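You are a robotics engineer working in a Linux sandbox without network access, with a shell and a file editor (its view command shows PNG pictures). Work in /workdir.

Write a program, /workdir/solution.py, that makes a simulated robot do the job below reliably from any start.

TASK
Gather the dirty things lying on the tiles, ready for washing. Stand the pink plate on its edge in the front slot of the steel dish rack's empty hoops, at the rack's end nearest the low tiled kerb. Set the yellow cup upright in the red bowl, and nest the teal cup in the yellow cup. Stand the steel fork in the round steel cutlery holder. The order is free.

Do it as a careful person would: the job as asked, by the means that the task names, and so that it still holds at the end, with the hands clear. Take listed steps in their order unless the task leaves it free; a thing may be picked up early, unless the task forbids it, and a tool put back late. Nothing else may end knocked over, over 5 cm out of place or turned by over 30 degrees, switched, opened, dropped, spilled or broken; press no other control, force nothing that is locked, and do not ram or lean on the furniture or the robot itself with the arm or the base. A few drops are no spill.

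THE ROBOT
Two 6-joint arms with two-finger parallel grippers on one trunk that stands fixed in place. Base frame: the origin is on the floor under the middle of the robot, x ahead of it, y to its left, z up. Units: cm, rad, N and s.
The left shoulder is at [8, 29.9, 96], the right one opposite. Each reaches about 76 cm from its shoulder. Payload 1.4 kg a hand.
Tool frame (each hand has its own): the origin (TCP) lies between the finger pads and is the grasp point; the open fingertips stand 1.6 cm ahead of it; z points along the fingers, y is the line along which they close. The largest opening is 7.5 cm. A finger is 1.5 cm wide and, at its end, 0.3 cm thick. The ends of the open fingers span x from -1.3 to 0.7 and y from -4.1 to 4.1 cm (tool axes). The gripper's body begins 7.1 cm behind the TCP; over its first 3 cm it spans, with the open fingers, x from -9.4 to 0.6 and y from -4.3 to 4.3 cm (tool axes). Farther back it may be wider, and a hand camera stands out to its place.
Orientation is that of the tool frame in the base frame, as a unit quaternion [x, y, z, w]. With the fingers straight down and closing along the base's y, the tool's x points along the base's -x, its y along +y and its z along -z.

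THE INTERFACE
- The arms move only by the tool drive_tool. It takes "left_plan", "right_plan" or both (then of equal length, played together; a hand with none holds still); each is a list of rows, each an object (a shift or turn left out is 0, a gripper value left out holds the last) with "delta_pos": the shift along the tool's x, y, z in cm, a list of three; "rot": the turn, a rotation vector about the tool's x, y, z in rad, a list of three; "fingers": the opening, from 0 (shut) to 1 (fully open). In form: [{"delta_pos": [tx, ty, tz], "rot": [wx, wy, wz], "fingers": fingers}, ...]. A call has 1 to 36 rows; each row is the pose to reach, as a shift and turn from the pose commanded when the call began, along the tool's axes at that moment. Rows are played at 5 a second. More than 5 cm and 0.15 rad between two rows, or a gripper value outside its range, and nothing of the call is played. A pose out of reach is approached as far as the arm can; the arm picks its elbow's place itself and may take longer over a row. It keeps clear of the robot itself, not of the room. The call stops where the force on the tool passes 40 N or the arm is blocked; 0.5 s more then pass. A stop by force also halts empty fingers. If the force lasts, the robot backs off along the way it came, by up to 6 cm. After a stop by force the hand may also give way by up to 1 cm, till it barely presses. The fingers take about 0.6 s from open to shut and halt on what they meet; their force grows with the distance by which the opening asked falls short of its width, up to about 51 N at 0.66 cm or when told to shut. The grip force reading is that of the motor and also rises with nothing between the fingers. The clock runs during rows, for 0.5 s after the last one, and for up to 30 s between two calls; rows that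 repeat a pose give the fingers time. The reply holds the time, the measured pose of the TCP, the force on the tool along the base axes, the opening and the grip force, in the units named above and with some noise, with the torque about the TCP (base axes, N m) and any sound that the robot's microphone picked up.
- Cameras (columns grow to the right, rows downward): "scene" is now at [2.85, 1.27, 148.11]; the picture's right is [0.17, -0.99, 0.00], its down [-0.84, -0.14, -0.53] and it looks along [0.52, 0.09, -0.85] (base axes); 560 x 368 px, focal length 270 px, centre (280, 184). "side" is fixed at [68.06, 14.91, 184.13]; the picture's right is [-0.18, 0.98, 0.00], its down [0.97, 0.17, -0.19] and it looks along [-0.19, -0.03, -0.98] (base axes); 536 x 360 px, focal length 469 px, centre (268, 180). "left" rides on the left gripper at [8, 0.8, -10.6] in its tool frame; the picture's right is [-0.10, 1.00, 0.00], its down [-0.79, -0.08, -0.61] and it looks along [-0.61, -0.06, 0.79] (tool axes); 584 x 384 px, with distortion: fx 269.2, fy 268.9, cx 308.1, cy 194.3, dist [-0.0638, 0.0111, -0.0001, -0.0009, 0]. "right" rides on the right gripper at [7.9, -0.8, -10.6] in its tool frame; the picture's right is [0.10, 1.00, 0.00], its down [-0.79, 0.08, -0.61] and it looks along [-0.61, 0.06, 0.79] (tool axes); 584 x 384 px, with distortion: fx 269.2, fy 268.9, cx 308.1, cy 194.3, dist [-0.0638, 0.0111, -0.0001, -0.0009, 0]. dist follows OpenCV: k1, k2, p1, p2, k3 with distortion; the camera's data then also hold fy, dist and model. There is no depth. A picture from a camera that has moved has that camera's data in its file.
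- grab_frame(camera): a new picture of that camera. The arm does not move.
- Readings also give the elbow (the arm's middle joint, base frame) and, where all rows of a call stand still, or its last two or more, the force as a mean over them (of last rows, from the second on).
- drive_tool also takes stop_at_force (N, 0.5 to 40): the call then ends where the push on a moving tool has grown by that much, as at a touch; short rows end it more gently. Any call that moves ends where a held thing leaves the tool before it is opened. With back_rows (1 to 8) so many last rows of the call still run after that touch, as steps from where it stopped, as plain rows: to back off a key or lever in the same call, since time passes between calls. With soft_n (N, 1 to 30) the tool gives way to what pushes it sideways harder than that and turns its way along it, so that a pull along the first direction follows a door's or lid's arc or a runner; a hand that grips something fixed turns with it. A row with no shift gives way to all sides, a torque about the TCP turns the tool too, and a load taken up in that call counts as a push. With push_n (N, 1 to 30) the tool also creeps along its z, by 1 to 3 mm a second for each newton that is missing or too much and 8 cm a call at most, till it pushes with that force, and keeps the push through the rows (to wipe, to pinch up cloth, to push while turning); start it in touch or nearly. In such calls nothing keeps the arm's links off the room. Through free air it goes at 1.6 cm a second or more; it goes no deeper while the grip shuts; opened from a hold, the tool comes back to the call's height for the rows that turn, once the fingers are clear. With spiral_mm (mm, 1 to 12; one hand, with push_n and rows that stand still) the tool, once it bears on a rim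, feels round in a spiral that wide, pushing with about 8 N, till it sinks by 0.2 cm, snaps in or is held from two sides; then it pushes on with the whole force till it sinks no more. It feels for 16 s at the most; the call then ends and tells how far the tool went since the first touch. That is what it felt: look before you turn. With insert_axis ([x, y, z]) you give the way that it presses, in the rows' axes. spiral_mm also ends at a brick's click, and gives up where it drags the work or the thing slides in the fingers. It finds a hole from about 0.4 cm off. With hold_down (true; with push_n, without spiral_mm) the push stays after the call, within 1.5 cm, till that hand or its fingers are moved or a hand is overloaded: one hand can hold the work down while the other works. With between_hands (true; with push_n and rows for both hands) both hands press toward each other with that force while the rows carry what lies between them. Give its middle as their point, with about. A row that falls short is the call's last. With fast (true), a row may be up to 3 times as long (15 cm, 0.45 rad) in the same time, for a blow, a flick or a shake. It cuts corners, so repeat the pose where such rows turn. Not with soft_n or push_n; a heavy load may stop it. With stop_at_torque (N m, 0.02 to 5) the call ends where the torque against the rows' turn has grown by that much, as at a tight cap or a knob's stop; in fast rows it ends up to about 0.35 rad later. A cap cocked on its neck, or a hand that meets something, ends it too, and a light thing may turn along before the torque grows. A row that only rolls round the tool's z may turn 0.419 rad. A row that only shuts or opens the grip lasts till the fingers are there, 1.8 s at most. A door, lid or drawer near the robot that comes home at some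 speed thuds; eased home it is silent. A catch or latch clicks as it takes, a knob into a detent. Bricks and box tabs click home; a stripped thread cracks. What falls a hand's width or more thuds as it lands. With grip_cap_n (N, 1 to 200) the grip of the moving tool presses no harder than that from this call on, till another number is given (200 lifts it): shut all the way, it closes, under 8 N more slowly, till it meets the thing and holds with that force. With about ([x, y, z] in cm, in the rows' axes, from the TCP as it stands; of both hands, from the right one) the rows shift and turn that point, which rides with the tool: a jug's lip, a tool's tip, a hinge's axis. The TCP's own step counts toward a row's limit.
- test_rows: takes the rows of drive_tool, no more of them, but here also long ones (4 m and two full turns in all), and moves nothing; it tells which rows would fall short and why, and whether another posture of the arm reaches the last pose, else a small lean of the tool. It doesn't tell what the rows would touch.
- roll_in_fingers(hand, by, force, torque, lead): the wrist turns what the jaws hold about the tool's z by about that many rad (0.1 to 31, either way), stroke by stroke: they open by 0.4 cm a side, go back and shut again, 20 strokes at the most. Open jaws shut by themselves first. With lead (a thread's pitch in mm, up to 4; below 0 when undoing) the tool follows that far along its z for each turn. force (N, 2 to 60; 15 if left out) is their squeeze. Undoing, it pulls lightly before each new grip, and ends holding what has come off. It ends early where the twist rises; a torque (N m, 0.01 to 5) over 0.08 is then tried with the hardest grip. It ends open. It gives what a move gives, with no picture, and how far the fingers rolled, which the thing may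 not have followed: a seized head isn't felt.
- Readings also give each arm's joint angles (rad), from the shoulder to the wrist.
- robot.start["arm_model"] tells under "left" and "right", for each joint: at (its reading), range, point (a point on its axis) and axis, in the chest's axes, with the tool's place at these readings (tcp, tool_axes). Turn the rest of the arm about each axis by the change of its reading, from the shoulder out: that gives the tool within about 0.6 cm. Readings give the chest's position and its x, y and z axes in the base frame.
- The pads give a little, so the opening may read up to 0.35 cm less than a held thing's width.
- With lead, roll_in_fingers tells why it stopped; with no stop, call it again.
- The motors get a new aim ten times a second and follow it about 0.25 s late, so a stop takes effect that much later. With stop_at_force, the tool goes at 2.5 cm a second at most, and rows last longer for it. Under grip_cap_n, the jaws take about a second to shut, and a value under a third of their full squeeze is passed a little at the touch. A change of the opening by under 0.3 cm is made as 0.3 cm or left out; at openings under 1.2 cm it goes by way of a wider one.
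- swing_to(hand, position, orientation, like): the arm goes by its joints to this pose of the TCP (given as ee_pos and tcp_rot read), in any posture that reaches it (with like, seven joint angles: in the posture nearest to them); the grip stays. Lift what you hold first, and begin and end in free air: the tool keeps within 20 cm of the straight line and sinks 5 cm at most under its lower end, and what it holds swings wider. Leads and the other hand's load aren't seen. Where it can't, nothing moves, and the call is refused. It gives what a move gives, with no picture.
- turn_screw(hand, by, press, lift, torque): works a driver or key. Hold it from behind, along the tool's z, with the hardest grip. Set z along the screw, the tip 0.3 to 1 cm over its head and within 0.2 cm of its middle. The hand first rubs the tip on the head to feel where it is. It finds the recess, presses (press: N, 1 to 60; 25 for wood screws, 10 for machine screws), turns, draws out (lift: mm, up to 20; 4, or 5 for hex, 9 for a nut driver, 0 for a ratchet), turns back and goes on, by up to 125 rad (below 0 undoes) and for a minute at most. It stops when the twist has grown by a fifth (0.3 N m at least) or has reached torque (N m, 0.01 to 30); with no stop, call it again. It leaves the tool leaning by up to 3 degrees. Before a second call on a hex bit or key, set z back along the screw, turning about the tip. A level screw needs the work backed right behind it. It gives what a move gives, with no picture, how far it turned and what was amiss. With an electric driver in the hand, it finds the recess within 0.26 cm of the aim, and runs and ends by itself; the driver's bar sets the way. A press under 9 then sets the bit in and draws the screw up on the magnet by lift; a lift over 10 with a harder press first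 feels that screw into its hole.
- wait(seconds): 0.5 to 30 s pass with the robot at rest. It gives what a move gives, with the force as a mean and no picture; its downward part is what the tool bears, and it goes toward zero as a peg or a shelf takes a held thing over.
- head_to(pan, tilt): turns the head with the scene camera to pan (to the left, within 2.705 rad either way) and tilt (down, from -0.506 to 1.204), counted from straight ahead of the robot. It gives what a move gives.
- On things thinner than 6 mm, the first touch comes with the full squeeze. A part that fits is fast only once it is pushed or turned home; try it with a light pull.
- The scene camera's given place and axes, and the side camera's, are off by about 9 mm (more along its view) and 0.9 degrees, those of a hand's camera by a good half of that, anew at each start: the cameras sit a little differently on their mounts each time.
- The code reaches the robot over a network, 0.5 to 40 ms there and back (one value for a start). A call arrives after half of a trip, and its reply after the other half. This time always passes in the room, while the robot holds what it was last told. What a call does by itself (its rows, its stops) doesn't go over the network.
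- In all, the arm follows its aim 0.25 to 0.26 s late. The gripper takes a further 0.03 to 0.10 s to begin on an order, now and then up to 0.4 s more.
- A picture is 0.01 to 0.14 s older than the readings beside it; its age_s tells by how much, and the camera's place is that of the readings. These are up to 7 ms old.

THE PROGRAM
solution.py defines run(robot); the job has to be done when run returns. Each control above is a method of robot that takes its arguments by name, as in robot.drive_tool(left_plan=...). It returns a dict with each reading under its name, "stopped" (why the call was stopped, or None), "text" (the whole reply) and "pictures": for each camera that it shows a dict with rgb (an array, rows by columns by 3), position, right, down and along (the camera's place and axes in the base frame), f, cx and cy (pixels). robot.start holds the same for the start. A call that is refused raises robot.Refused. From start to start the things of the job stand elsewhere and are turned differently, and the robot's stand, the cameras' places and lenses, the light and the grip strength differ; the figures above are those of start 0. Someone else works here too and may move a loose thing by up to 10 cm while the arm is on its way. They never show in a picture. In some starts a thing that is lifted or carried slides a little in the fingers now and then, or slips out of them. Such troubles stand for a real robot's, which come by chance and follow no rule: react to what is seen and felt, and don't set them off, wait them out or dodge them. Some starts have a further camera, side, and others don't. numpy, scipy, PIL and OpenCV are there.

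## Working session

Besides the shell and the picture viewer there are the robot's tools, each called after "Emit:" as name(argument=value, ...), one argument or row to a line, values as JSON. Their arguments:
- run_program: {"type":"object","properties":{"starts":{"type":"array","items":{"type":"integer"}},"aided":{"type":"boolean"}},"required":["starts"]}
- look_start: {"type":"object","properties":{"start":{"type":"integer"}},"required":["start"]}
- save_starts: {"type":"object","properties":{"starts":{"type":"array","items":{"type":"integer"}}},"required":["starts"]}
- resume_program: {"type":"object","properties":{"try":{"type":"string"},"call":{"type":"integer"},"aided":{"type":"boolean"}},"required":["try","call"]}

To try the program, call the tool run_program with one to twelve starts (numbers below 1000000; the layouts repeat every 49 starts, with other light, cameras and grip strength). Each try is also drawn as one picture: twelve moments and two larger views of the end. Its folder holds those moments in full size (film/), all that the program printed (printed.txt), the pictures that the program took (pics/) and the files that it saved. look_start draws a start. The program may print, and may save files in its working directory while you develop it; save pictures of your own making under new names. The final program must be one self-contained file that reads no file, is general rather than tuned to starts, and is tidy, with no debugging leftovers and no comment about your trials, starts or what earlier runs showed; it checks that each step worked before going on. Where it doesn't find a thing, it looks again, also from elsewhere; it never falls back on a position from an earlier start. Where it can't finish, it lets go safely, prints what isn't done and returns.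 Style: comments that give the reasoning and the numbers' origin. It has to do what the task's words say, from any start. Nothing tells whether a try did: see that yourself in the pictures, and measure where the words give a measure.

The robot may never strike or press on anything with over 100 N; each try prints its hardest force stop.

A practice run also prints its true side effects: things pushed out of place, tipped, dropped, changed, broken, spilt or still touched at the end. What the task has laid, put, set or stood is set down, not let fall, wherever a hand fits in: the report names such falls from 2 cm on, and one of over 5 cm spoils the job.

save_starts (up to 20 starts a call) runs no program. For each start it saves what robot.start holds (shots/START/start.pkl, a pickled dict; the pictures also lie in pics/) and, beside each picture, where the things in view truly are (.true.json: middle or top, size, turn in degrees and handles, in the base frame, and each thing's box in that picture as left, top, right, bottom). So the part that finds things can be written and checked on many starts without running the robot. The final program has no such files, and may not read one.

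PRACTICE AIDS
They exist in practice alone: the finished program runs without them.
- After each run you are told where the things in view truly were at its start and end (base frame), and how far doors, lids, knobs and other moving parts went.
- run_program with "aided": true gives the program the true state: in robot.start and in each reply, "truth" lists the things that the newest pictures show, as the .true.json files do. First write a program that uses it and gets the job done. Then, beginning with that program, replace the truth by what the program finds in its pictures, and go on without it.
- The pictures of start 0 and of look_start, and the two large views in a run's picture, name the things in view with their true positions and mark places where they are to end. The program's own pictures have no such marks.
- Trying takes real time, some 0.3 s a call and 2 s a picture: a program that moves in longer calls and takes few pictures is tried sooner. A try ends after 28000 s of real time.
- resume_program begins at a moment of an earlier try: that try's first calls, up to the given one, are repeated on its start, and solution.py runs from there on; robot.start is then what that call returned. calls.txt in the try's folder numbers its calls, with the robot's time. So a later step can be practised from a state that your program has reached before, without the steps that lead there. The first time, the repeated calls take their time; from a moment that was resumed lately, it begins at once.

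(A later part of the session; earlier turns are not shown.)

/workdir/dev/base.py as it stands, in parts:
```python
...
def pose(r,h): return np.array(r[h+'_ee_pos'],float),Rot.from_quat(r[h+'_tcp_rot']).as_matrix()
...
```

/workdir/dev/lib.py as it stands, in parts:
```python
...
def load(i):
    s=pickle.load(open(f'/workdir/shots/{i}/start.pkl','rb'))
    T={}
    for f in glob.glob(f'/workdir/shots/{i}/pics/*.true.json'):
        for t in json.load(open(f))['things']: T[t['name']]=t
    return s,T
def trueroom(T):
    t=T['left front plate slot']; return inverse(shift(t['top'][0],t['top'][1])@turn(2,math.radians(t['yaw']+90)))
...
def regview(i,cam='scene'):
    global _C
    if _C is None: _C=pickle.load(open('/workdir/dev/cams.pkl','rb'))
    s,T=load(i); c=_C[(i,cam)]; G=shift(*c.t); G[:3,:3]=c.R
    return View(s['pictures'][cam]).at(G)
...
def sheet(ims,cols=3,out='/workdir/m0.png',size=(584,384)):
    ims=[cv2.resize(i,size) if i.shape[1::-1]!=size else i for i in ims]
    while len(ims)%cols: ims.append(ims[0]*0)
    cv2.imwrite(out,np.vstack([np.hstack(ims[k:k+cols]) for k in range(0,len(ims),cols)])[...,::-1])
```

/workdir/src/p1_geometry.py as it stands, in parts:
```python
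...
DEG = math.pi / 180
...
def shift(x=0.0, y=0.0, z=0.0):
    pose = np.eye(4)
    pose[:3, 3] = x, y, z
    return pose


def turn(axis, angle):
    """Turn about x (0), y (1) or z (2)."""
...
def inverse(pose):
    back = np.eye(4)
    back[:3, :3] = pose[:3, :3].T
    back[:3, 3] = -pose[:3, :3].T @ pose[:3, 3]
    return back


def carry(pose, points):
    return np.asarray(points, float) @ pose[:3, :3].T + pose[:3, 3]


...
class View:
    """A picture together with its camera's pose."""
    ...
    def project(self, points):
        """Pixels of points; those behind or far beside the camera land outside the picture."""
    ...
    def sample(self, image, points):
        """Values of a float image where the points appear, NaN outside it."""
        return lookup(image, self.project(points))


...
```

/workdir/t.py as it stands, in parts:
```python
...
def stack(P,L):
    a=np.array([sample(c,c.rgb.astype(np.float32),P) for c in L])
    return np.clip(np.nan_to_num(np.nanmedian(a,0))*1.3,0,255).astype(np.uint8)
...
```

```bash
cd /workdir && cat src/p5_arm.py src/p6_job.py
```

```text
# --------------------------------------------------------------------------------------------
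# An arm: where it truly is, and how it gets elsewhere
# --------------------------------------------------------------------------------------------
# The readings are off by an offset at each joint (most at the wrist), by a shift of the arm's
# foot and by a small turn of the hand camera about the fingertips. Their usual sizes:
ARM_ERRORS = np.r_[np.array([1.2, 0.8, 0.8, 2.5, 2.5, 2.5]) * DEG, 1.2, 1.2, 0.8, [0.3 * DEG] * 3]
PICTURE_NOISE = np.diag([0.1] * 3 + [0.25 * DEG] * 3) ** 2     # what those errors leave unexplained
LEAST_SLACK = 0.07                             # the robot itself keeps 0.05 rad off the joints' ends


class Arm:
    def __init__(self, job, name):
        self.job, self.name, self.side = job, name, 1 if name == "left" else -1
        self.errors, self.doubt = np.zeros(12), np.diag(ARM_ERRORS ** 2)
        self.load = NO_SPHERES                 # what the hand holds, in the tool frame
        view = View(job.reading["pictures"][name])
        self.stated_eye = inverse(forward(self.side, self.q)) @ view.pose
        self.eye, _ = fit_hand_camera(view.at(self.stated_eye), self.gap)

    @property
    def q(self):
        return np.delete(self.job.reading[self.name + "_joint angles"], 2)   # the third is fixed

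    @property
    def gap(self):
        return self.job.reading[self.name + "_finger_gap"]

    def tool(self, q=None, errors=None):
        """The tool's true pose in the room at the joint readings q."""
        q, errors = self.q if q is None else q, self.errors if errors is None else errors
        return self.job.base @ shift(*errors[6:9]) @ forward(self.side, q + errors[:6])

    def posture(self, tool):
        """The joint readings at which the tool truly has this pose; None if out of reach."""
        q = backward(self.side, inverse(self.job.base @ shift(*self.errors[6:9])) @ tool)
        return None if q is None else q - self.errors[:6]

    def look(self):
        """Takes a hand picture. Its tile joints place it, and correct the arm's errors as well."""
        view = View(self.job.robot.grab_frame(camera=self.name)["pictures"][self.name])
        q = backward(self.side, view.pose @ inverse(self.stated_eye))
        q = self.q if q is None else q

        def camera(errors):
            return self.tool(q, errors) @ twist(np.r_[0, 0, 0, errors[9:]]) @ self.eye

        view = view.at(camera(self.errors))
        slope = jacobian(lambda errors: untwist(inverse(view.pose) @ camera(errors)), self.errors)
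        prior = slope @ self.doubt @ slope.T + PICTURE_NOISE
        # Joints are only found within 3 cm, so try several starts while the wrist is still unsure.
        variances, ways = np.linalg.eigh(prior[3:, 3:])
        spans = [(0, -1.5, 1.5) if variance > DEG ** 2 else (0,) for variance in variances]
        spread = prior[:, 3:] @ ways / np.sqrt(variances)
        fits = [register(view, prior, spread @ span) for span in itertools.product(*spans)]
        x, posterior, agreeing = max(fits, key=lambda fit: fit[2])
        if agreeing >= 4 and x @ np.linalg.solve(prior, x) < 40:
            gain = self.doubt @ slope.T @ np.linalg.inv(prior)       # a Kalman filter's update
            self.errors = self.errors + gain @ x
            self.doubt = self.doubt - gain @ (prior - posterior) @ gain.T
            view = view.at(view.pose @ twist(x))
        return view

    def unsureness(self, q):
        """Standard deviation (cm) of the fingertips' true place in a posture."""
        slope = jacobian(lambda errors: self.tool(q, errors)[:3, 3], self.errors)
        return math.sqrt(np.trace(slope @ self.doubt @ slope.T))

    # ---- free space ----

    def spheres(self, q=None, gap=None):
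        """The hand's spheres with its load, and the links' spheres, in the room."""
        foot = self.job.base @ shift(*self.errors[6:9])
        *frames, tool = links(self.side, (self.q if q is None else q) + self.errors[:6])
        hand = np.vstack([hand_spheres(self.gap if gap is None else gap), self.load])
        return (carry_spheres(foot @ tool, hand),
                np.vstack([carry_spheres(foot @ f, s) for f, s in zip(frames, LINK_SPHERES)]))

    def clearance(self, q, obstacles, gap=None):
        boxes, cylinders, others = obstacles
        hand, arm = self.spheres(q, gap)
        both = np.vstack([hand, arm])
        return min(box_gaps(both, boxes).min(), cylinder_gaps(both, cylinders).min(),
                   sphere_gaps(both, others).min(),
                   box_gaps(carry_spheres(inverse(self.job.base), hand), OWN_BOXES).min(),
                   sphere_gaps(hand, arm[:4]).min() + 2)    # the arm's own shape is known better

    def steps(self, start, end, length=3.2):
        """Postures after start up to end, turning all joints evenly; a row allows 5 cm, 0.15 rad."""
        count = 1
        while True:
            path = [start + (end - start) * k / count for k in range(count + 1)]
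            poses = [forward(self.side, q) for q in path]
            worst = max(max(d / length, a / (0.035 * length))
                        for d, a in map(apart, poses, poses[1:]))
            if worst <= 1:
                return path[1:]
            count = max(count + 1, math.ceil(count * worst))

    def route(self, start, end, obstacles, gap=None):
        """A free way between two postures, direct or by way of others; None if there is none."""
        def room(q):
            return self.clearance(q, obstacles, gap)

        tight = [(self.tool(q)[:3, 3], room(q)) for q in (start, end)]

        def free(q):
            # 2.5 cm covers the soft arm's lag; near a tighter start or end, less has to do.
            at = self.tool(q)[:3, 3]
            return room(q) > min(2.5, *(c - 0.2 + 0.15 * np.linalg.norm(at - p) for p, c in tight))

        def way(*stops):
            path = []
            for a, b in zip(stops, stops[1:]):
                path += self.steps(a, b)
                if not all(map(free, path[::-1])):
                    return None
            return path

        def raised(q, height):
            q = self.posture(shift(z=height) @ self.tool(q))
            return q if slack(q) > LEAST_SLACK else None

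        middle = (start + end) / 2
        detours = [[]]
        for height in (4, 8, 13, 19):
            detours += [[raised(middle, height)], [raised(start, height)], [raised(end, height)],
                        [raised(start, height), raised(end, height)]]
        spread = np.random.default_rng(0).normal(size=(300, 6)) * np.linspace(0.15, 0.7, 300)[:, None]
        detours += [[q] for q in middle + spread if slack(q) > LEAST_SLACK]
        for stops in detours:
            if all(q is not None and free(q) for q in stops):
                path = way(start, *stops, end)
                if path:
                    return path
        return None

    # ---- moving ----

    def play(self, path, gap=None, **options):
        """Drives through postures. Rows count from the last command, which is near the reading."""
        while path:
            here = inverse(forward(self.side, self.q))
            rows = []
            for q in path[:36]:
                six = untwist(here @ forward(self.side, q))
                if rows and np.linalg.norm(six[3:]) > 2.8:           # a rotation vector flips at pi
                    break
                rows.append({"delta_pos": six[:3].tolist(), "rot": six[3:].tolist()})
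                if gap is not None:
                    rows[-1]["fingers"] = gap / FULL_GAP
            path = path[len(rows):]
            self.job.note(self.job.robot.drive_tool(**{self.name + "_plan": rows}, **options))
            if self.job.reading["stopped"]:
                raise Trouble(f"the {self.name} arm was stopped: {self.job.reading['stopped']}")
            if path:
                path = self.steps(self.q, path[0]) + path[1:]

    def fingers(self, gap, **options):
        rows = [{"fingers": gap / FULL_GAP}] * 2
        self.job.note(self.job.robot.drive_tool(**{self.name + "_plan": rows}, **options))

    def travel(self, goal, ignore=(), gap=None):
        """Goes through free space to a posture."""
        path = self.route(self.q, goal, self.job.obstacles(self, ignore), max(self.gap, gap or 0))
        if path is None:
            raise Trouble(f"the {self.name} arm has no free way")
        self.play(path, gap)

    def glide(self, goal, step=1.2, within=None, **options):
        """Moves the tool straight to a pose; with within (cm), makes up for the joints' friction."""
        for _ in range(4):
            distance, angle = apart(self.tool(), goal)
            count = max(1, math.ceil(max(distance / step, angle / (0.04 * step))))
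            path = [self.posture(pose) for pose in between(self.tool(), goal, count)]
            if any(q is None for q in path):
                raise Trouble(f"the {self.name} arm cannot reach")
            self.play(path, **options)
            distance, angle = apart(self.tool(), goal)
            if within is None or max(distance, 8 * angle) < within:
                return


# --------------------------------------------------------------------------------------------
# Knowing the place: cameras, parking and the choice of poses
# --------------------------------------------------------------------------------------------
WORK_MIDDLE = np.array([-35.0, -12.0, TILES])


def pointing(heading, pitch, roll=0.0):
    """A tool orientation: fingers down, raised by pitch toward the heading, then rolled."""
    return turn(2, heading) @ turn(1, -pitch) @ FINGERS_DOWN @ turn(2, roll)


class Workplace:
    def __init__(self, robot):
        self.robot, self.reading = robot, robot.start
        self.base = None                       # the robot's base in the room frame
        self.plate = Round("pink plate", PLATE_RINGS, (-55, -10), 0.24)
        self.bowl = Round("red bowl", BOWL_RINGS, (-10, 22), 0.45)
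        self.yellow = Round("yellow cup", CUP_RINGS, (26, 65), 0.42)
        self.teal = Round("teal cup", CUP_RINGS, (160, 205), 0.28)
        self.holder = Round("cutlery holder", HOLDER_RINGS)
        self.rounds = [self.plate, self.bowl, self.yellow, self.teal, self.holder]
        self.arms = [Arm(self, "left"), Arm(self, "right")]

    def note(self, reply):
        self.reading = reply

    def obstacles(self, arm, ignore=()):
        cylinders = list(FIXED_CYLINDERS)
        for thing in self.rounds:
            if thing.pose is not None and thing not in ignore:
                points = carry(thing.pose, thing.points)
                middle = points.mean(0)[:2]
                cylinders.append((*middle, np.linalg.norm(points[:, :2] - middle, axis=1).max(),
                                  points[:, 2].max()))
        other = self.arms[arm is self.arms[0]]
        return FIXED_BOXES, np.array(cylinders), np.vstack(other.spheres())

    # ---- the head camera ----

    def set_base(self, view, camera):
        """Takes the stand from a head picture; the counter is level, so only its turn counts."""
        stand = camera @ inverse(view.pose)
        x, y, _ = carry(inverse(stand), WORK_MIDDLE)
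        self.base = shift(*WORK_MIDDLE[:2]) @ turn(2, math.atan2(stand[1, 0], stand[0, 0])) @ shift(-x, -y)
        self.scene_correction = inverse(self.base @ view.pose) @ camera

    def find_room(self):
        view = View(self.reading["pictures"]["scene"])
        pan = self.reading["head pan, tilt"][0]
        for aside in (0, 0.5, -0.5, None):
            camera, match = locate_room(view)
            if match > 0.12:                   # 0.15 with half of the hoops hidden, 0.3 with all
                self.set_base(view, camera)
                return view.at(camera)
            if aside is not None:
                self.note(self.robot.head_to(pan=pan + aside, tilt=0.8))
                view = View(self.robot.grab_frame(camera="scene")["pictures"]["scene"])
        raise Trouble("the dish rack is not in sight")

    def aim_head(self, target):
        x, y, z = carry(inverse(self.base), target) - (0, 0, 148)
        self.note(self.robot.head_to(pan=math.atan2(y, x), tilt=min(1.2, math.atan2(-z, math.hypot(x, y)))))

    def overview(self):
        view = View(self.robot.grab_frame(camera="scene")["pictures"]["scene"])
        view = view.at(self.base @ view.pose @ self.scene_correction)
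        x, _, agreeing = register(view, np.diag([0.4] * 3 + [0.4 * DEG] * 3) ** 2)
        return view.at(view.pose @ twist(x)) if agreeing >= 8 else view

    # ---- choosing poses ----

    def park(self, arm):
        """Folds an arm that is over the tiles out to its own side, as far as the room allows."""
        hand, _ = arm.spheres()
        if hand[:, 1].max() < -44 or hand[:, 1].min() > 40:
            return
        obstacles = self.obstacles(arm)
        postures = [np.array([-yaw * DEG, lean, 1.65 - lean, 1.45, math.pi / 2, 0])
                    for yaw in range(70, -21, -10) for lean in (-0.1, -0.3)]
        goal = max(postures, key=lambda q: min(arm.clearance(q, obstacles), 5))
        if np.abs(arm.q - goal).max() > 0.1:
            arm.travel(goal)

    def merit(self, arm, poses, obstacles, gap):
        """How comfortably an arm takes all these poses: 1 at best, not above 0 if it cannot."""
        postures = [arm.posture(pose) for pose in poses]
        reach = (min(map(slack, postures)) - LEAST_SLACK) / 0.2
        if reach <= 0:
            return -1.0
        return min(1.0, reach, min(arm.clearance(q, obstacles, gap) for q in postures) / 2.0)

    def viewpoints(self, arm, target):
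        """Free postures from which the hand camera sees the target past the fingers, best first."""
        obstacles, found = self.obstacles(arm), []
        x, y, _ = target - carry(self.base, (6, 30 * arm.side, 0))
        sight = arm.eye[:3, :3] @ unit((0, -0.3, 1))         # the picture's free upper half
        for distance, pitch, swing, roll in itertools.product(
                (28, 34, 42), (-15, 0, 15, 30, 45), (0, -35, 35), (0, -60, 60)):
            pose = (shift(*target) @ pointing(math.atan2(y, x) + swing * DEG, pitch * DEG, roll * DEG)
                    @ shift(*-(arm.eye[:3, 3] + distance * sight)))
            q = arm.posture(pose)
            if slack(q) > 0.15 and arm.clearance(q, obstacles) > 5:
                found.append((distance / 10 + abs(pitch) / 20 + abs(swing) / 50 + abs(roll) / 80, q))
        return [q for _, q in sorted(found, key=lambda f: f[0])]

    def calibrate(self, arm):
        """Shows the tile joints to the hand camera until the fingertips' place is known."""
        for target in ((-36, -14, TILES), (-30, -8, TILES), (-40, -24, TILES), (-44, -8, TILES)):
            if arm.unsureness(arm.q) < 0.3:
                return
            for q in self.viewpoints(arm, np.array(target))[:1]:
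                arm.travel(q)
                arm.look()
        if arm.unsureness(arm.q) > 0.6:
            raise Trouble(f"the {arm.name} hand camera finds no tile joints")
```

```bash
cd /workdir && cat dev/lib.py dev/fake.py dev/dbg.py dev/e_cup.py dev/e_plate2.py dev/build.sh dev/mont.py; ls runs runs/* | head -80
```

```text
import sys,pickle,glob,json,time,os
sys.path.insert(0,'/workdir/dev')
for f in sorted(glob.glob('/workdir/src/p[0-9]*.py')): exec(compile(open(f).read(),f,'exec'))
np.set_printoptions(precision=2,suppress=True,linewidth=170)
def load(i):
    s=pickle.load(open(f'/workdir/shots/{i}/start.pkl','rb'))
    T={}
    for f in glob.glob(f'/workdir/shots/{i}/pics/*.true.json'):
        for t in json.load(open(f))['things']: T[t['name']]=t
    return s,T
def trueroom(T):
    t=T['left front plate slot']; return inverse(shift(t['top'][0],t['top'][1])@turn(2,math.radians(t['yaw']+90)))
_C=None
def regview(i,cam='scene'):
    global _C
    if _C is None: _C=pickle.load(open('/workdir/dev/cams.pkl','rb'))
    s,T=load(i); c=_C[(i,cam)]; G=shift(*c.t); G[:3,:3]=c.R
    return View(s['pictures'][cam]).at(G)
def views(run):
    out=[]
    for n,d,T,g in pickle.load(open(f'/workdir/runs/{run}/views.pkl','rb')):
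        v=View.__new__(View); v.__dict__=d; v.toolpose=T; v.gap=g; v.cam=n; out.append(v)
    return out
def mk():
    return dict(plate=Round("pink plate", PLATE_RINGS, (-55, -10), 0.24),bowl=Round("red bowl", BOWL_RINGS, (-10, 22), 0.45),yellow=Round("yellow cup", CUP_RINGS, (26, 65), 0.42),teal=Round("teal cup", CUP_RINGS, (160, 205), 0.28))
def overlay(v,items,text=''):
    im=v.rgb.copy()
    for th,P in items:
        if th.hues:
            cs,_=cv2.findContours(th.coloured(v),cv2.RETR_LIST,cv2.CHAIN_APPROX_NONE); cv2.drawContours(im,cs,-1,(0,0,255),1)
        if P is not None:
            cs,_=cv2.findContours(convex_mask(v,carry(P,th.points)),cv2.RETR_LIST,cv2.CHAIN_APPROX_NONE); cv2.drawContours(im,cs,-1,(0,255,0),1)
    cv2.putText(im,text,(5,15),0,.5,(255,255,0),1); return im
def sheet(ims,cols=3,out='/workdir/m0.png',size=(584,384)):
    ims=[cv2.resize(i,size) if i.shape[1::-1]!=size else i for i in ims]
    while len(ims)%cols: ims.append(ims[0]*0)
    cv2.imwrite(out,np.vstack([np.hstack(ims[k:k+cols]) for k in range(0,len(ims),cols)])[...,::-1])
from lib import *
import lib
class FakeRobot:
    """ideal kinematic robot"""
    class Refused(Exception): pass
    def __init__(s,st): s.start=st; s.r=dict(st); s.rows=0; s.calls=0
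    def drive_tool(s,left_plan=None,right_plan=None,**k):
        h,sd,rows=('left',1,left_plan) if left_plan else ('right',-1,right_plan)
        T=forward(sd,np.delete(s.r[h+'_joint angles'],2)); prev=T; s.r=dict(s.r); s.calls+=1
        for r in rows:
            P=T@twist(np.r_[r.get('delta_pos',[0]*3),r.get('rot',[0]*3)]); d=apart(P,prev); assert d[0]<5 and d[1]<.15,d; prev=P; s.rows+=1
            if 'fingers' in r: s.r[h+'_finger_gap']=7.5*r['fingers']
        s.r[h+'_joint angles']=np.insert(backward(sd,P),2,0); s.r['stopped']=None
        return s.r
    def head_to(s,**k): return s.r
def fakejob(i,cls=None):
    s,T=load(i); lib.fit_hand_camera=lambda v,g:(v.pose,1)
    j=(cls or Workplace)(FakeRobot(s)); j.base=trueroom(T); j.T=T
    for th,n in zip(j.rounds,('pink plate','red bowl','yellow cup','teal cup','steel spoon holder')):
        c=carry(j.base,T[n]['centre']) if n in T else (-30,-30); th.pose=shift(c[0],c[1],75)
    return j


# ---- experiment helpers ----
import pickle
np.set_printoptions(precision=2,suppress=True,linewidth=170)
_log=open('log.txt','w'); _views=[]
def log(*a): print(*a,file=_log,flush=True)
def desc(P):
    return f"{P[:3,3]} z-axis {P[:3,2]} tilt {math.degrees(math.acos(max(-1,min(1,P[2,2])))):.1f}"
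_look=Arm.look
def _look2(self):
    v=_look(self); _views.append((self.name,dict(v.__dict__),self.tool(),self.gap)); pickle.dump(_views,open('views.pkl','wb')); log('  look',len(_views)-1,self.name,'sd %.2f'%self.unsureness(self.q)); return v
Arm.look=_look2
_ov=Workplace.overview
def _ov2(self):
    v=_ov(self); _views.append(('scene',dict(v.__dict__),None,None)); pickle.dump(_views,open('views.pkl','wb')); log('  overview',len(_views)-1); return v
Workplace.overview=_ov2
_play=Arm.play
def _play2(self,path,*a,**k):
    goal=self.tool(path[-1]); n=len(path)
    try: _play(self,path,*a,**k)
    finally:
        r=self.job.reading; T=self.tool()
        log(f"   t={r['t']:.1f} {self.name} {n} rows at",T[:3,3],'err',T[:3,3]-goal[:3,3],'%.1f deg'%(apart(T,goal)[1]/DEG),'F',np.array(r[self.name+'_force']),'gap',self.gap,r[self.name+'_grasp_force'],'slack %.2f'%slack(self.q),r['stopped'] or '',[l for l in r['text'].split('\n') if any(w in l.lower() for w in('reach','sound','heard','thud','micro','left the'))] or '')
Arm.play=_play2
_fing=Arm.fingers
def _fing2(self,gap,**k):
    _fing(self,gap,**k); r=self.job.reading; log(f"   t={r['t']:.1f} fingers",gap,'->',self.gap,r[self.name+'_grasp_force'],self.tool()[:3,3],'F',np.array(r[self.name+'_force']),r['stopped'] or '',[l for l in r['text'].split('\n') if any(w in l.lower() for w in('sound','heard','thud','micro'))] or '')
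Arm.fingers=_fing2
def truth(job,r=None):
    r=r or job.robot.grab_frame(camera='side'); T={t['name']:t for t in r['truth']}
    if not hasattr(job,'W'):
        t={t['name']:t for t in job.robot.start['truth']}['left front plate slot']; job.W=inverse(shift(t['top'][0],t['top'][1])@turn(2,math.radians(t['yaw']+90))); job.Wyaw=t['yaw']+90
    return {n:dict(c=carry(job.W,t['centre']),tilt=t.get('tilt'),yaw=t.get('yaw',0)-job.Wyaw,z=t.get('foot_top_z'),size=t.get('size')) for n,t in T.items() if 'centre' in t}
def tlog(job,*names):
    T=truth(job)
    for n in names: log('  TRUTH',n,T.get(n))
    return T
def setup(robot,cls=None):
    job=(cls or Workplace)(robot); v=job.find_room()
    for th in job.rounds[:4]: th.pose,_=search_standing(v,th)
    T=truth(job,robot.start)
    job.holder.pose=shift(*T['steel spoon holder']['c'][:2],75) if 'steel spoon holder' in T else shift(-30,-30,75)
    for a in job.arms: job.park(a)
    job.aim_head(WORK_MIDDLE+(8,0,0)); v=job.overview(); T={**T,**truth(job,job.robot.grab_frame(camera='scene'))}
    for th in job.rounds[:4]:
        th.pose,q=search_standing(v,th); log(th.name,th.pose[:2,3],'q %.2f'%q,'err',th.pose[:2,3]-T[th.name]['c'][:2])
    job.holder.pose=shift(*T['steel spoon holder']['c'][:2],75)
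    return job,T

def cupgrip(azimuth,sense,pitch,z=7.2):
    return turn(2,azimuth)@shift(3.5,0,z)@turn(1,5*DEG)@pointing(sense*90*DEG,pitch)
def movecup(job,cup,target,level,ignore):
    best=[]
    seat=shift(*target.pose[:2,3],level)
    for arm in job.arms:
        o1,o2=job.obstacles(arm,[cup]),job.obstacles(arm,ignore+[cup])
        for sense,pitch in itertools.product((1,-1),(20,35,5)):
            def m(P,o,h): return max((job.merit(arm,[P@cupgrip(a*DEG,sense,pitch*DEG),shift(z=h)@P@cupgrip(a*DEG,sense,pitch*DEG)],o,4)+0.1*slack(arm.posture(P@cupgrip(a*DEG,sense,pitch*DEG))),a) for a in range(0,360,20))
            (m1,a1),(m2,a2)=m(cup.pose,o1,5),m(seat,o2,9)
            best.append((min(m1,m2)-abs(pitch-20)/200,arm.side,sense,pitch,a1,a2))
    s,side,sense,pitch,a1,a2=max(best); arm=job.arms[side<0]; log(cup.name,'plan',max(best))
    job.park(job.arms[side>0]); job.calibrate(arm)
    g=cupgrip(a1*DEG,sense,pitch*DEG)
    arm.travel(arm.posture(shift(z=5)@cup.pose@g),gap=4)
    P,q=fit_outline(arm.look(),cup,cup.pose,SLIDING); log('refit',P[:3,3]-cup.pose[:3,3],q); cup.pose=P
    arm.glide(shift(z=3)@cup.pose@g,within=.3); arm.glide(cup.pose@g,within=.3)
    arm.fingers(0,grip_cap_n=25); tlog(job,cup.name)
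    held=inverse(g)
    arm.glide(shift(z=4)@arm.tool())
    P,q=fit_outline(arm.look(),cup,arm.tool()@held,LOOSE); log('in hand',desc(P),q,untwist(inverse(held)@inverse(arm.tool())@P)); tlog(job,cup.name)
    held=inverse(arm.tool())@P; arm.load=carry_spheres(held,np.array([(0,0,2.4,2.9),(0,0,5.3,3.7)]))
    put=seat@turn(2,(a2-a1)*DEG)
    arm.travel(arm.posture(shift(z=10)@put@inverse(held)),[cup])
    v=arm.look(); P,q=fit_outline(v,cup,arm.tool()@held,LOOSE); log('in hand',desc(P),q,untwist(inverse(held)@inverse(arm.tool())@P)); tlog(job,cup.name); held=inverse(arm.tool())@P
    P,q=fit_outline(v,target,target.pose,SLIDING); log('target refit',P[:3,3]-target.pose[:3,3],q)
    arm.glide(shift(z=7)@put@inverse(held),within=.3); arm.glide(shift(z=1)@put@inverse(held),within=.3); tlog(job,cup.name)
    arm.glide(put@inverse(held)); tlog(job,cup.name); arm.look()
    arm.fingers(2.5); tlog(job,cup.name); arm.load=NO_SPHERES
    arm.glide(shift(z=5)@arm.tool()); cup.pose=put
    P,q=fit_outline(arm.look(),cup,put,LOOSE); log('after',desc(P),q); tlog(job,cup.name,target.name)
    return arm
def run(robot):
    job,T=setup(robot)
    movecup(job,job.yellow,job.bowl,76,[job.bowl])
    arm=movecup(job,job.teal,job.yellow,79,[job.bowl,job.yellow])
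    job.park(arm); job.overview()

def plategrip(az,roll,alpha,depth,lift=.3):
    return turn(2,az*DEG)@shift(10.7,0,3.2)@pointing(math.pi,(90-alpha)*DEG)@shift(x=-lift)@turn(2,roll*DEG)@shift(z=depth-1.6)
def stand(x,lean,up=0,spin=0):
    return shift(x,-.3,88.5+up)@turn(1,-lean*DEG)@shift(z=7.2)@turn(1,-math.pi/2)@shift(z=-3.3)@turn(2,spin*DEG)
PATH=[(-8,45,13),(-2.3,40,11),(-1.4,35,6.5),(-.5,35,3),(.3,35,1),(.6,35,0)]
def run(robot):
    job,T=setup(robot); pl=job.plate; C=[]
    for arm in job.arms:
        o=job.obstacles(arm,[pl])
        for roll in (90,-90):
            g=plategrip(0,roll,30,3.7,0)
            s,spin=max((min(slack(arm.posture(stand(*p,spin)@g)) for p in PATH)-abs(spin)/1000,spin) for spin in range(-30,31,10))
            m,az,al=max((job.merit(arm,[shift(z=1.5)@pl.pose@plategrip(az,roll,al,d) for d in (3.7,-3)],o,3),az,al) for az in range(0,360,10) for al in (28,))
            C.append((min(m,(s-.07)/.1),m,s,arm.side,roll,spin,az,al))
    log(np.array(C)); _,_,_,side,roll,spin,az,alpha=max(C); arm=job.arms[side<0]; job.calibrate(arm)
    G=lambda d:pl.pose@plategrip(az,roll,alpha,d)
    arm.travel(arm.posture(shift(z=2.5)@G(-3)),gap=3)
    P,q=fit_outline(arm.look(),pl,pl.pose,SLIDING); log('refit',P[:3,3]-pl.pose[:3,3],q); pl.pose=P
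    arm.glide(G(-1.2),within=.25); arm.glide(G(3.7),step=.8); tlog(job,pl.name)
    arm.fingers(0,grip_cap_n=200); held=inverse(plategrip(0,roll,30,3.7,0))
    arm.glide(shift(z=6)@arm.tool())
    def see(held):
        P,q=fit_outline(arm.look(),pl,arm.tool()@held,LOOSE*[.6,.6,.6,.4,.4,0]); h=inverse(arm.tool())@P
        log('in hand',carry(P,[0,0,1.7]),desc(P),q,'held',h[:3,3],h[:3,2],'angle %.1f'%(math.asin(h[2,2])/DEG)); tlog(job,pl.name); return h
    held=see(held)
    arm.load=carry_spheres(held,np.vstack([np.column_stack([circle(9.3,2.7,16),np.full(16,1.5)]),np.column_stack([circle(5.3,1.7,8),np.full(8,2)])]))
    arm.travel(arm.posture(stand(*PATH[0],spin)@inverse(held)),[pl]); held=see(held); job.overview()
    for p in PATH[1:]:
        arm.glide(stand(*p,spin)@inverse(held),step=.8,within=.3 if p[2]>2 else None); log('want',carry(stand(*p,spin),[0,0,1.7])); tlog(job,pl.name)
    see(held); job.overview()
    arm.fingers(2); tlog(job,pl.name); arm.fingers(4); tlog(job,pl.name); arm.load=NO_SPHERES; arm.look()
    T0=arm.tool(); s=np.sign(T0[2,1]); tip=np.array([0,-s*2.0,1.6]); p0=carry(T0,tip); log('tip',p0)
    for k in np.arange(1,7)/6:
        p=p0+(np.array([-.8,p0[1],104.0])-p0)*k+[0,0,1.2*math.sin(k*math.pi)]
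        for pit in range(0,40,3):
            Tn=shift(*p)@turn(1,-pit*DEG)@shift(*-p0)@T0
            if slack(arm.posture(Tn))>.07: break
        arm.glide(Tn,step=.6); log('tip',carry(arm.tool(),tip),pit); tlog(job,pl.name); arm.look()
    arm.glide(arm.tool()@shift(z=-7)); tlog(job,pl.name); arm.look(); pl.pose=None; job.park(arm); job.overview(); tlog(job,pl.name)
#!/bin/bash
# usage: build.sh [extra files]
cd /workdir; cat src/p[0-9]*.py "$@" > solution.py; python3 -c "import ast;ast.parse(open('solution.py').read())"; wc -l solution.py
import sys
from PIL import Image,ImageDraw
def mont(files,out,cols=3,scale=1):
    ims=[Image.open(f).convert('RGB') for f in files]
    w,h=int(584*scale),int(384*scale)
    im=Image.new('RGB',(w*min(cols,len(ims)),h*((len(ims)+cols-1)//cols)))
    for i,(f,a) in enumerate(zip(files,ims)):
        if scale!=1: a=a.resize((int(a.width*scale),int(a.height*scale)),Image.LANCZOS)
        ImageDraw.Draw(a).text((3,3),f.split('/')[-1],fill=(255,255,0))
        im.paste(a,(w*(i%cols),h*(i//cols)))
    im.save(out)
if __name__=='__main__': mont(sys.argv[4:],sys.argv[1],int(sys.argv[2]),float(sys.argv[3]))
runs:
003_start1
004_start1
005_start27
005_start36
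005_start39
005_start7
006_start25
007_start1
008_start1
009_start25

runs/003_start1:
pics

runs/004_start1:
calls.txt
film
film.png
log.pkl
pics
printed.txt
solution.py

runs/005_start27:
calls.txt
film
film.png
log.pkl
pics
printed.txt
solution.py

runs/005_start36:
calls.txt
film
film.png
log.pkl
pics
printed.txt
solution.py

runs/005_start39:
calls.txt
film
film.png
log.pkl
pics
printed.txt
solution.py

runs/005_start7:
calls.txt
film
film.png
log.pkl
pics
printed.txt
solution.py

runs/006_start25:
calls.txt
film
film.png
log.txt
pics
printed.txt
solution.py
views.pkl

runs/007_start1:
calls.txt
film
film.png
log.txt
pics
printed.txt
solution.py
views.pkl
```

View /workdir/start0/pics/000_scene.png

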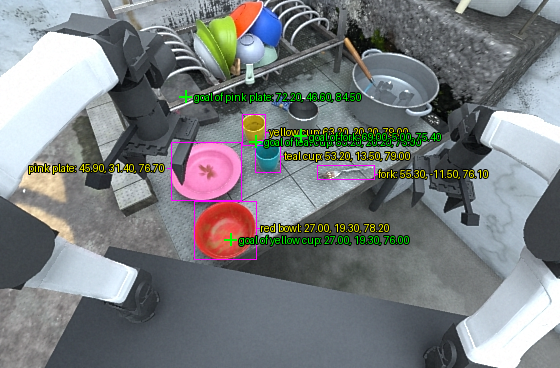

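View /workdir/start0/pics/000_side.png

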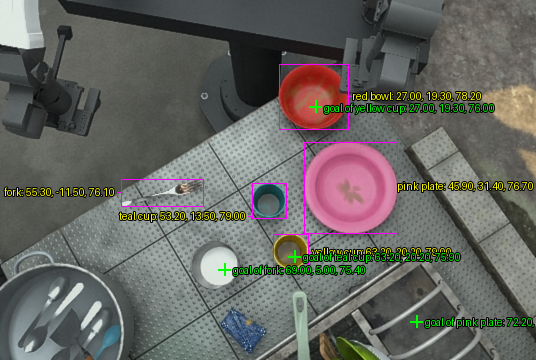

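```bash
cd /workdir && cat > dev/t_crop.py <<'E'
from lib import *
ims=[];ims2=[]
for i in range(40):
    s,T=load(i); v=regview(i); W=trueroom(T)
    for n,L,r in (('steel spoon holder',ims,32),('fork',ims2,48)):
        if n not in T: L.append(np.zeros((192,192,3),np.uint8)); continue
        p=v.project(carry(W,T[n]['centre'])); 
        c=cv2.getRectSubPix(v.rgb,(2*r,2*r),tuple(map(float,p))); c=cv2.resize(c,(192,192),interpolation=cv2.INTER_CUBIC); cv2.putText(c,str(i),(3,14),0,.5,(255,255,0),1); L.append(c)
sheet(ims,8,'/workdir/m0.png',(192,192)); sheet(ims2,8,'/workdir/m1.png',(192,192))
s,T=load(0); print(json.dumps(T['fork'])); print(json.dumps(T['steel spoon holder']))
h=pickle.load(open('/workdir/dev/hv.pkl','rb')); print(type(h),len(h)); print([type(x) for x in h[0]] if isinstance(h,list) else list(h)[:5])
E
cd dev && python3 t_crop.py; cat t_shape2.py | head -30
```

```text
{"name": "fork", "centre": [55.3, -11.5, 76.1], "size": [19.5, 2.5, 2.2], "yaw": 115.0, "tilt": 0, "foot_top_z": [75.0, 77.2], "handles": [[56.4, -14.0, 75.7]], "box": [99, 207, 160, 240]}
from lib import *
S=pickle.load(open('hv.pkl','rb')); TH=mk()
def mkv(d): v=View.__new__(View); v.__dict__=d; return v
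V6=views('006_start25')
def data(th,extra=()):
    out=[]
    L=[(mkv(d),shift(*carry(trueroom(T),T[th.name]['centre'])[:2],75)) for o,T in S for c,d,t in o]+list(extra)
    for v,P0 in L:
        P,q=fit_outline(v,th,P0,SLIDING)
        if q<.15: continue
        m=cv2.morphologyEx(th.coloured(v),cv2.MORPH_OPEN,np.ones((3,3)))&cv2.dilate(convex_mask(v,carry(P,th.points)),np.ones((11,11)))
        c=cv2.convexHull(cv2.findNonZero(m))[:,0]; e=c[(c@COMPASS.T).argmax(0)]; free=np.all((e>2)&(e<np.array([581,381])),1)
        sc=v.focal[0]/np.linalg.norm(P[:3,3]+[0,0,3]-v.pose[:3,3])
        if free.sum()>40 and sc>6: out.append((v,P,free,(e*COMPASS).sum(1)[free],sc))
    return out
def fit(th,rings,mask,extra=()):
    D=data(th,extra); r0=np.array(rings,float); mask=np.array(mask,bool); n=mask.sum()
    def res(x):
        r=r0.copy(); r[mask]+=x[:n]; pts=np.vstack([circle(*k) for k in r]); out=[x[:n]*.3]
        for i,(v,P,free,reach,sc) in enumerate(D):
            d=x[n+3*i:n+3*i+3]; out+= [((v.project(carry(shift(*d)@P,pts))@COMPASS[free].T).max(0)-reach)/sc/.08,[d[2]/.03]]
        return np.concatenate(out)
    s=least_squares(res,np.zeros(n+3*len(D)),loss='soft_l1',max_nfev=15); s=least_squares(res,s.x,loss='cauchy',max_nfev=15); r=r0.copy(); r[mask]+=s.x[:n]
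    print(th.name,len(D),r.round(2).tolist(),np.percentile(np.abs(s.fun)*.08,[50,75,90]))
fit(TH['yellow'],[(2.3,0),(2.72,1),(3.1,3),(3.37,5),(3.55,7),(3.7,7.9)],[(1,0)]*5+[(1,1)],[(V6[2],shift(-23,-10.4,75))])
fit(TH['teal'],[(2.3,0),(2.72,1),(3.1,3),(3.37,5),(3.55,7),(3.7,7.9)],[(1,0)]*5+[(1,1)],[(V6[k],shift(-41,-11,75)) for k in (1,7)])
fit(TH['bowl'],[(3.7,0),(4.9,1),(5.75,2),(6.7,4),(7.8,6.3)],[(1,0)]*4+[(1,1)],[(V6[k],shift(-49.3,4,75)) for k in (5,6,10,11)])
fit(TH['plate'],[(5.5,0),(10.65,3.3)],[(0,0),(1,1)],[(V6[k],shift(-29.1,7.2,75)) for k in (2,3,4,5,6)])Traceback (most recent call last):
  File "/workdir/dev/t_crop.py", line 10, in <module>
    s,T=load(0); print(json.dumps(T['fork'])); print(json.dumps(T['steel spoon holder']))
                                                                ~^^^^^^^^^^^^^^^^^^^^^^
KeyError: 'steel spoon holder'
```

View /workdir/m0.png

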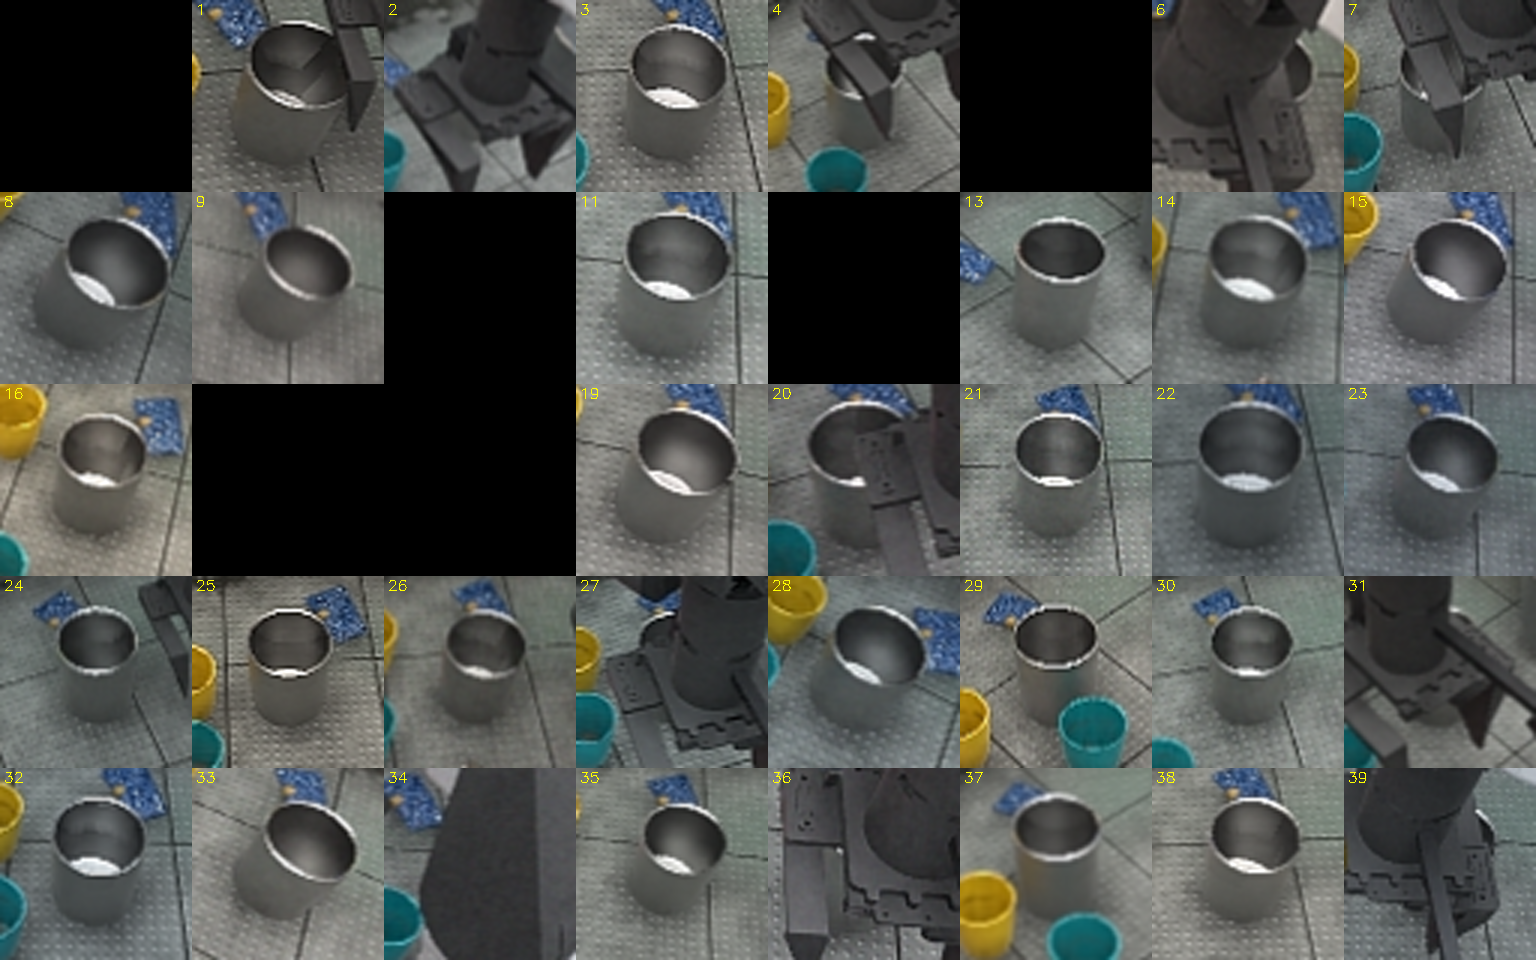

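View /workdir/m1.png

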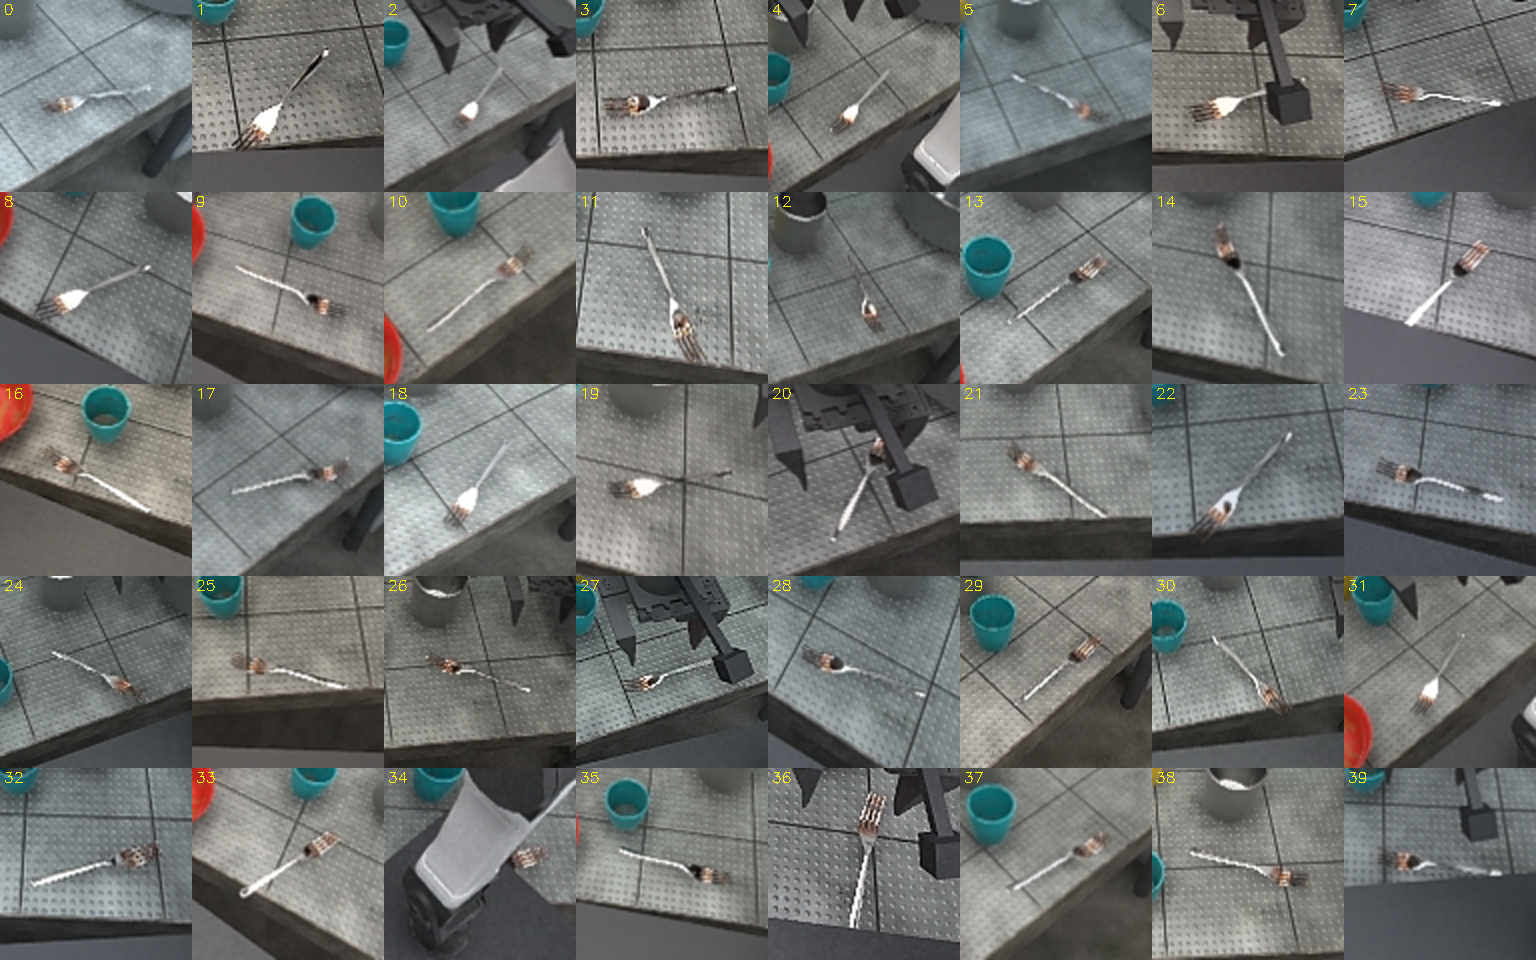

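```bash
cd /workdir && cat > dev/t_crop2.py <<'E'
from lib import *
for i in (0,5,10,12,17,18): print(i,list(load(i)[1]))
S=pickle.load(open('hv.pkl','rb'))
def mkv(d): v=View.__new__(View); v.__dict__=d; return v
def forkpose(T):
    W=trueroom(T); t=T['fork']; return W@shift(t['centre'][0],t['centre'][1],75)@turn(2,t['yaw']*DEG)
ims=[]
for o,T in S:
    F=forkpose(T); print(len(o),T['fork'])
    for c,d,t in o:
        v=mkv(d); xs,ys=np.meshgrid(np.arange(-12,12,.04),np.arange(3,-3,-.04)); p=np.stack([xs,ys,xs*0+.7],-1)
        im=v.sample(v.rgb.astype(np.float32),carry(F,p))
        if np.isnan(im).mean()<.3:
            e=carry(inverse(F),v.pose[:3,3]); im=np.nan_to_num(im).astype(np.uint8).copy(); cv2.putText(im,c+str(e.round()),(3,14),0,.5,(255,255,0),1); ims.append(im)
print(len(ims)); sheet(ims[:24],3,'/workdir/m0.png',(600,150))
E
cd dev && python3 t_crop2.py
```

```text
0 ['pink plate', 'left front plate slot', 'yellow cup', 'dirty bowl', 'teal cup', 'dirty cup', 'fork', 'spoon holder', 'red bowl']
5 ['pink plate', 'left front plate slot', 'yellow cup', 'dirty bowl', 'teal cup', 'dirty cup', 'fork', 'spoon holder', 'red bowl']
10 ['pink plate', 'left front plate slot', 'yellow cup', 'dirty bowl', 'teal cup', 'dirty cup', 'fork', 'spoon holder', 'red bowl']
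12 ['pink plate', 'left front plate slot', 'yellow cup', 'dirty bowl', 'teal cup', 'dirty cup', 'fork', 'spoon holder', 'red bowl']
17 ['pink plate', 'left front plate slot', 'yellow cup', 'dirty bowl', 'teal cup', 'dirty cup', 'fork', 'spoon holder', 'red bowl']
18 ['pink plate', 'left front plate slot', 'yellow cup', 'dirty bowl', 'teal cup', 'dirty cup', 'fork', 'spoon holder', 'plaster chip']
22 {'name': 'fork', 'centre': [23.3, -18.7, 76.1], 'size': [19.5, 2.5, 2.2], 'yaw': 66.0, 'tilt': 0, 'foot_top_z': [75.0, 77.2], 'handles': [[22.2, -21.2, 75.7]], 'box': [-3, 67, 23, 96]}
22 {'name': 'fork', 'centre': [30.8, -22.9, 76.1], 'size': [19.5, 2.5, 2.2], 'yaw': 96.0, 'tilt': 0, 'foot_top_z': [75.0, 77.2], 'handles': [[31.1, -25.6, 75.7]], 'box': [-3, 58, 17, 80]}
22 {'name': 'fork', 'centre': [26.5, -26.5, 76.1], 'size': [19.5, 2.5, 2.2], 'yaw': -12.0, 'tilt': 0, 'foot_top_z': [75.0, 77.2], 'handles': [[23.8, -25.9, 75.7]]}
22 {'name': 'fork', 'centre': [20.5, -18.4, 76.1], 'size': [19.5, 2.5, 2.2], 'yaw': 79.0, 'tilt': 0, 'foot_top_z': [75.0, 77.2], 'handles': [[20.0, -21.1, 75.7]], 'box': [-3, 58, 4, 70]}
30
```

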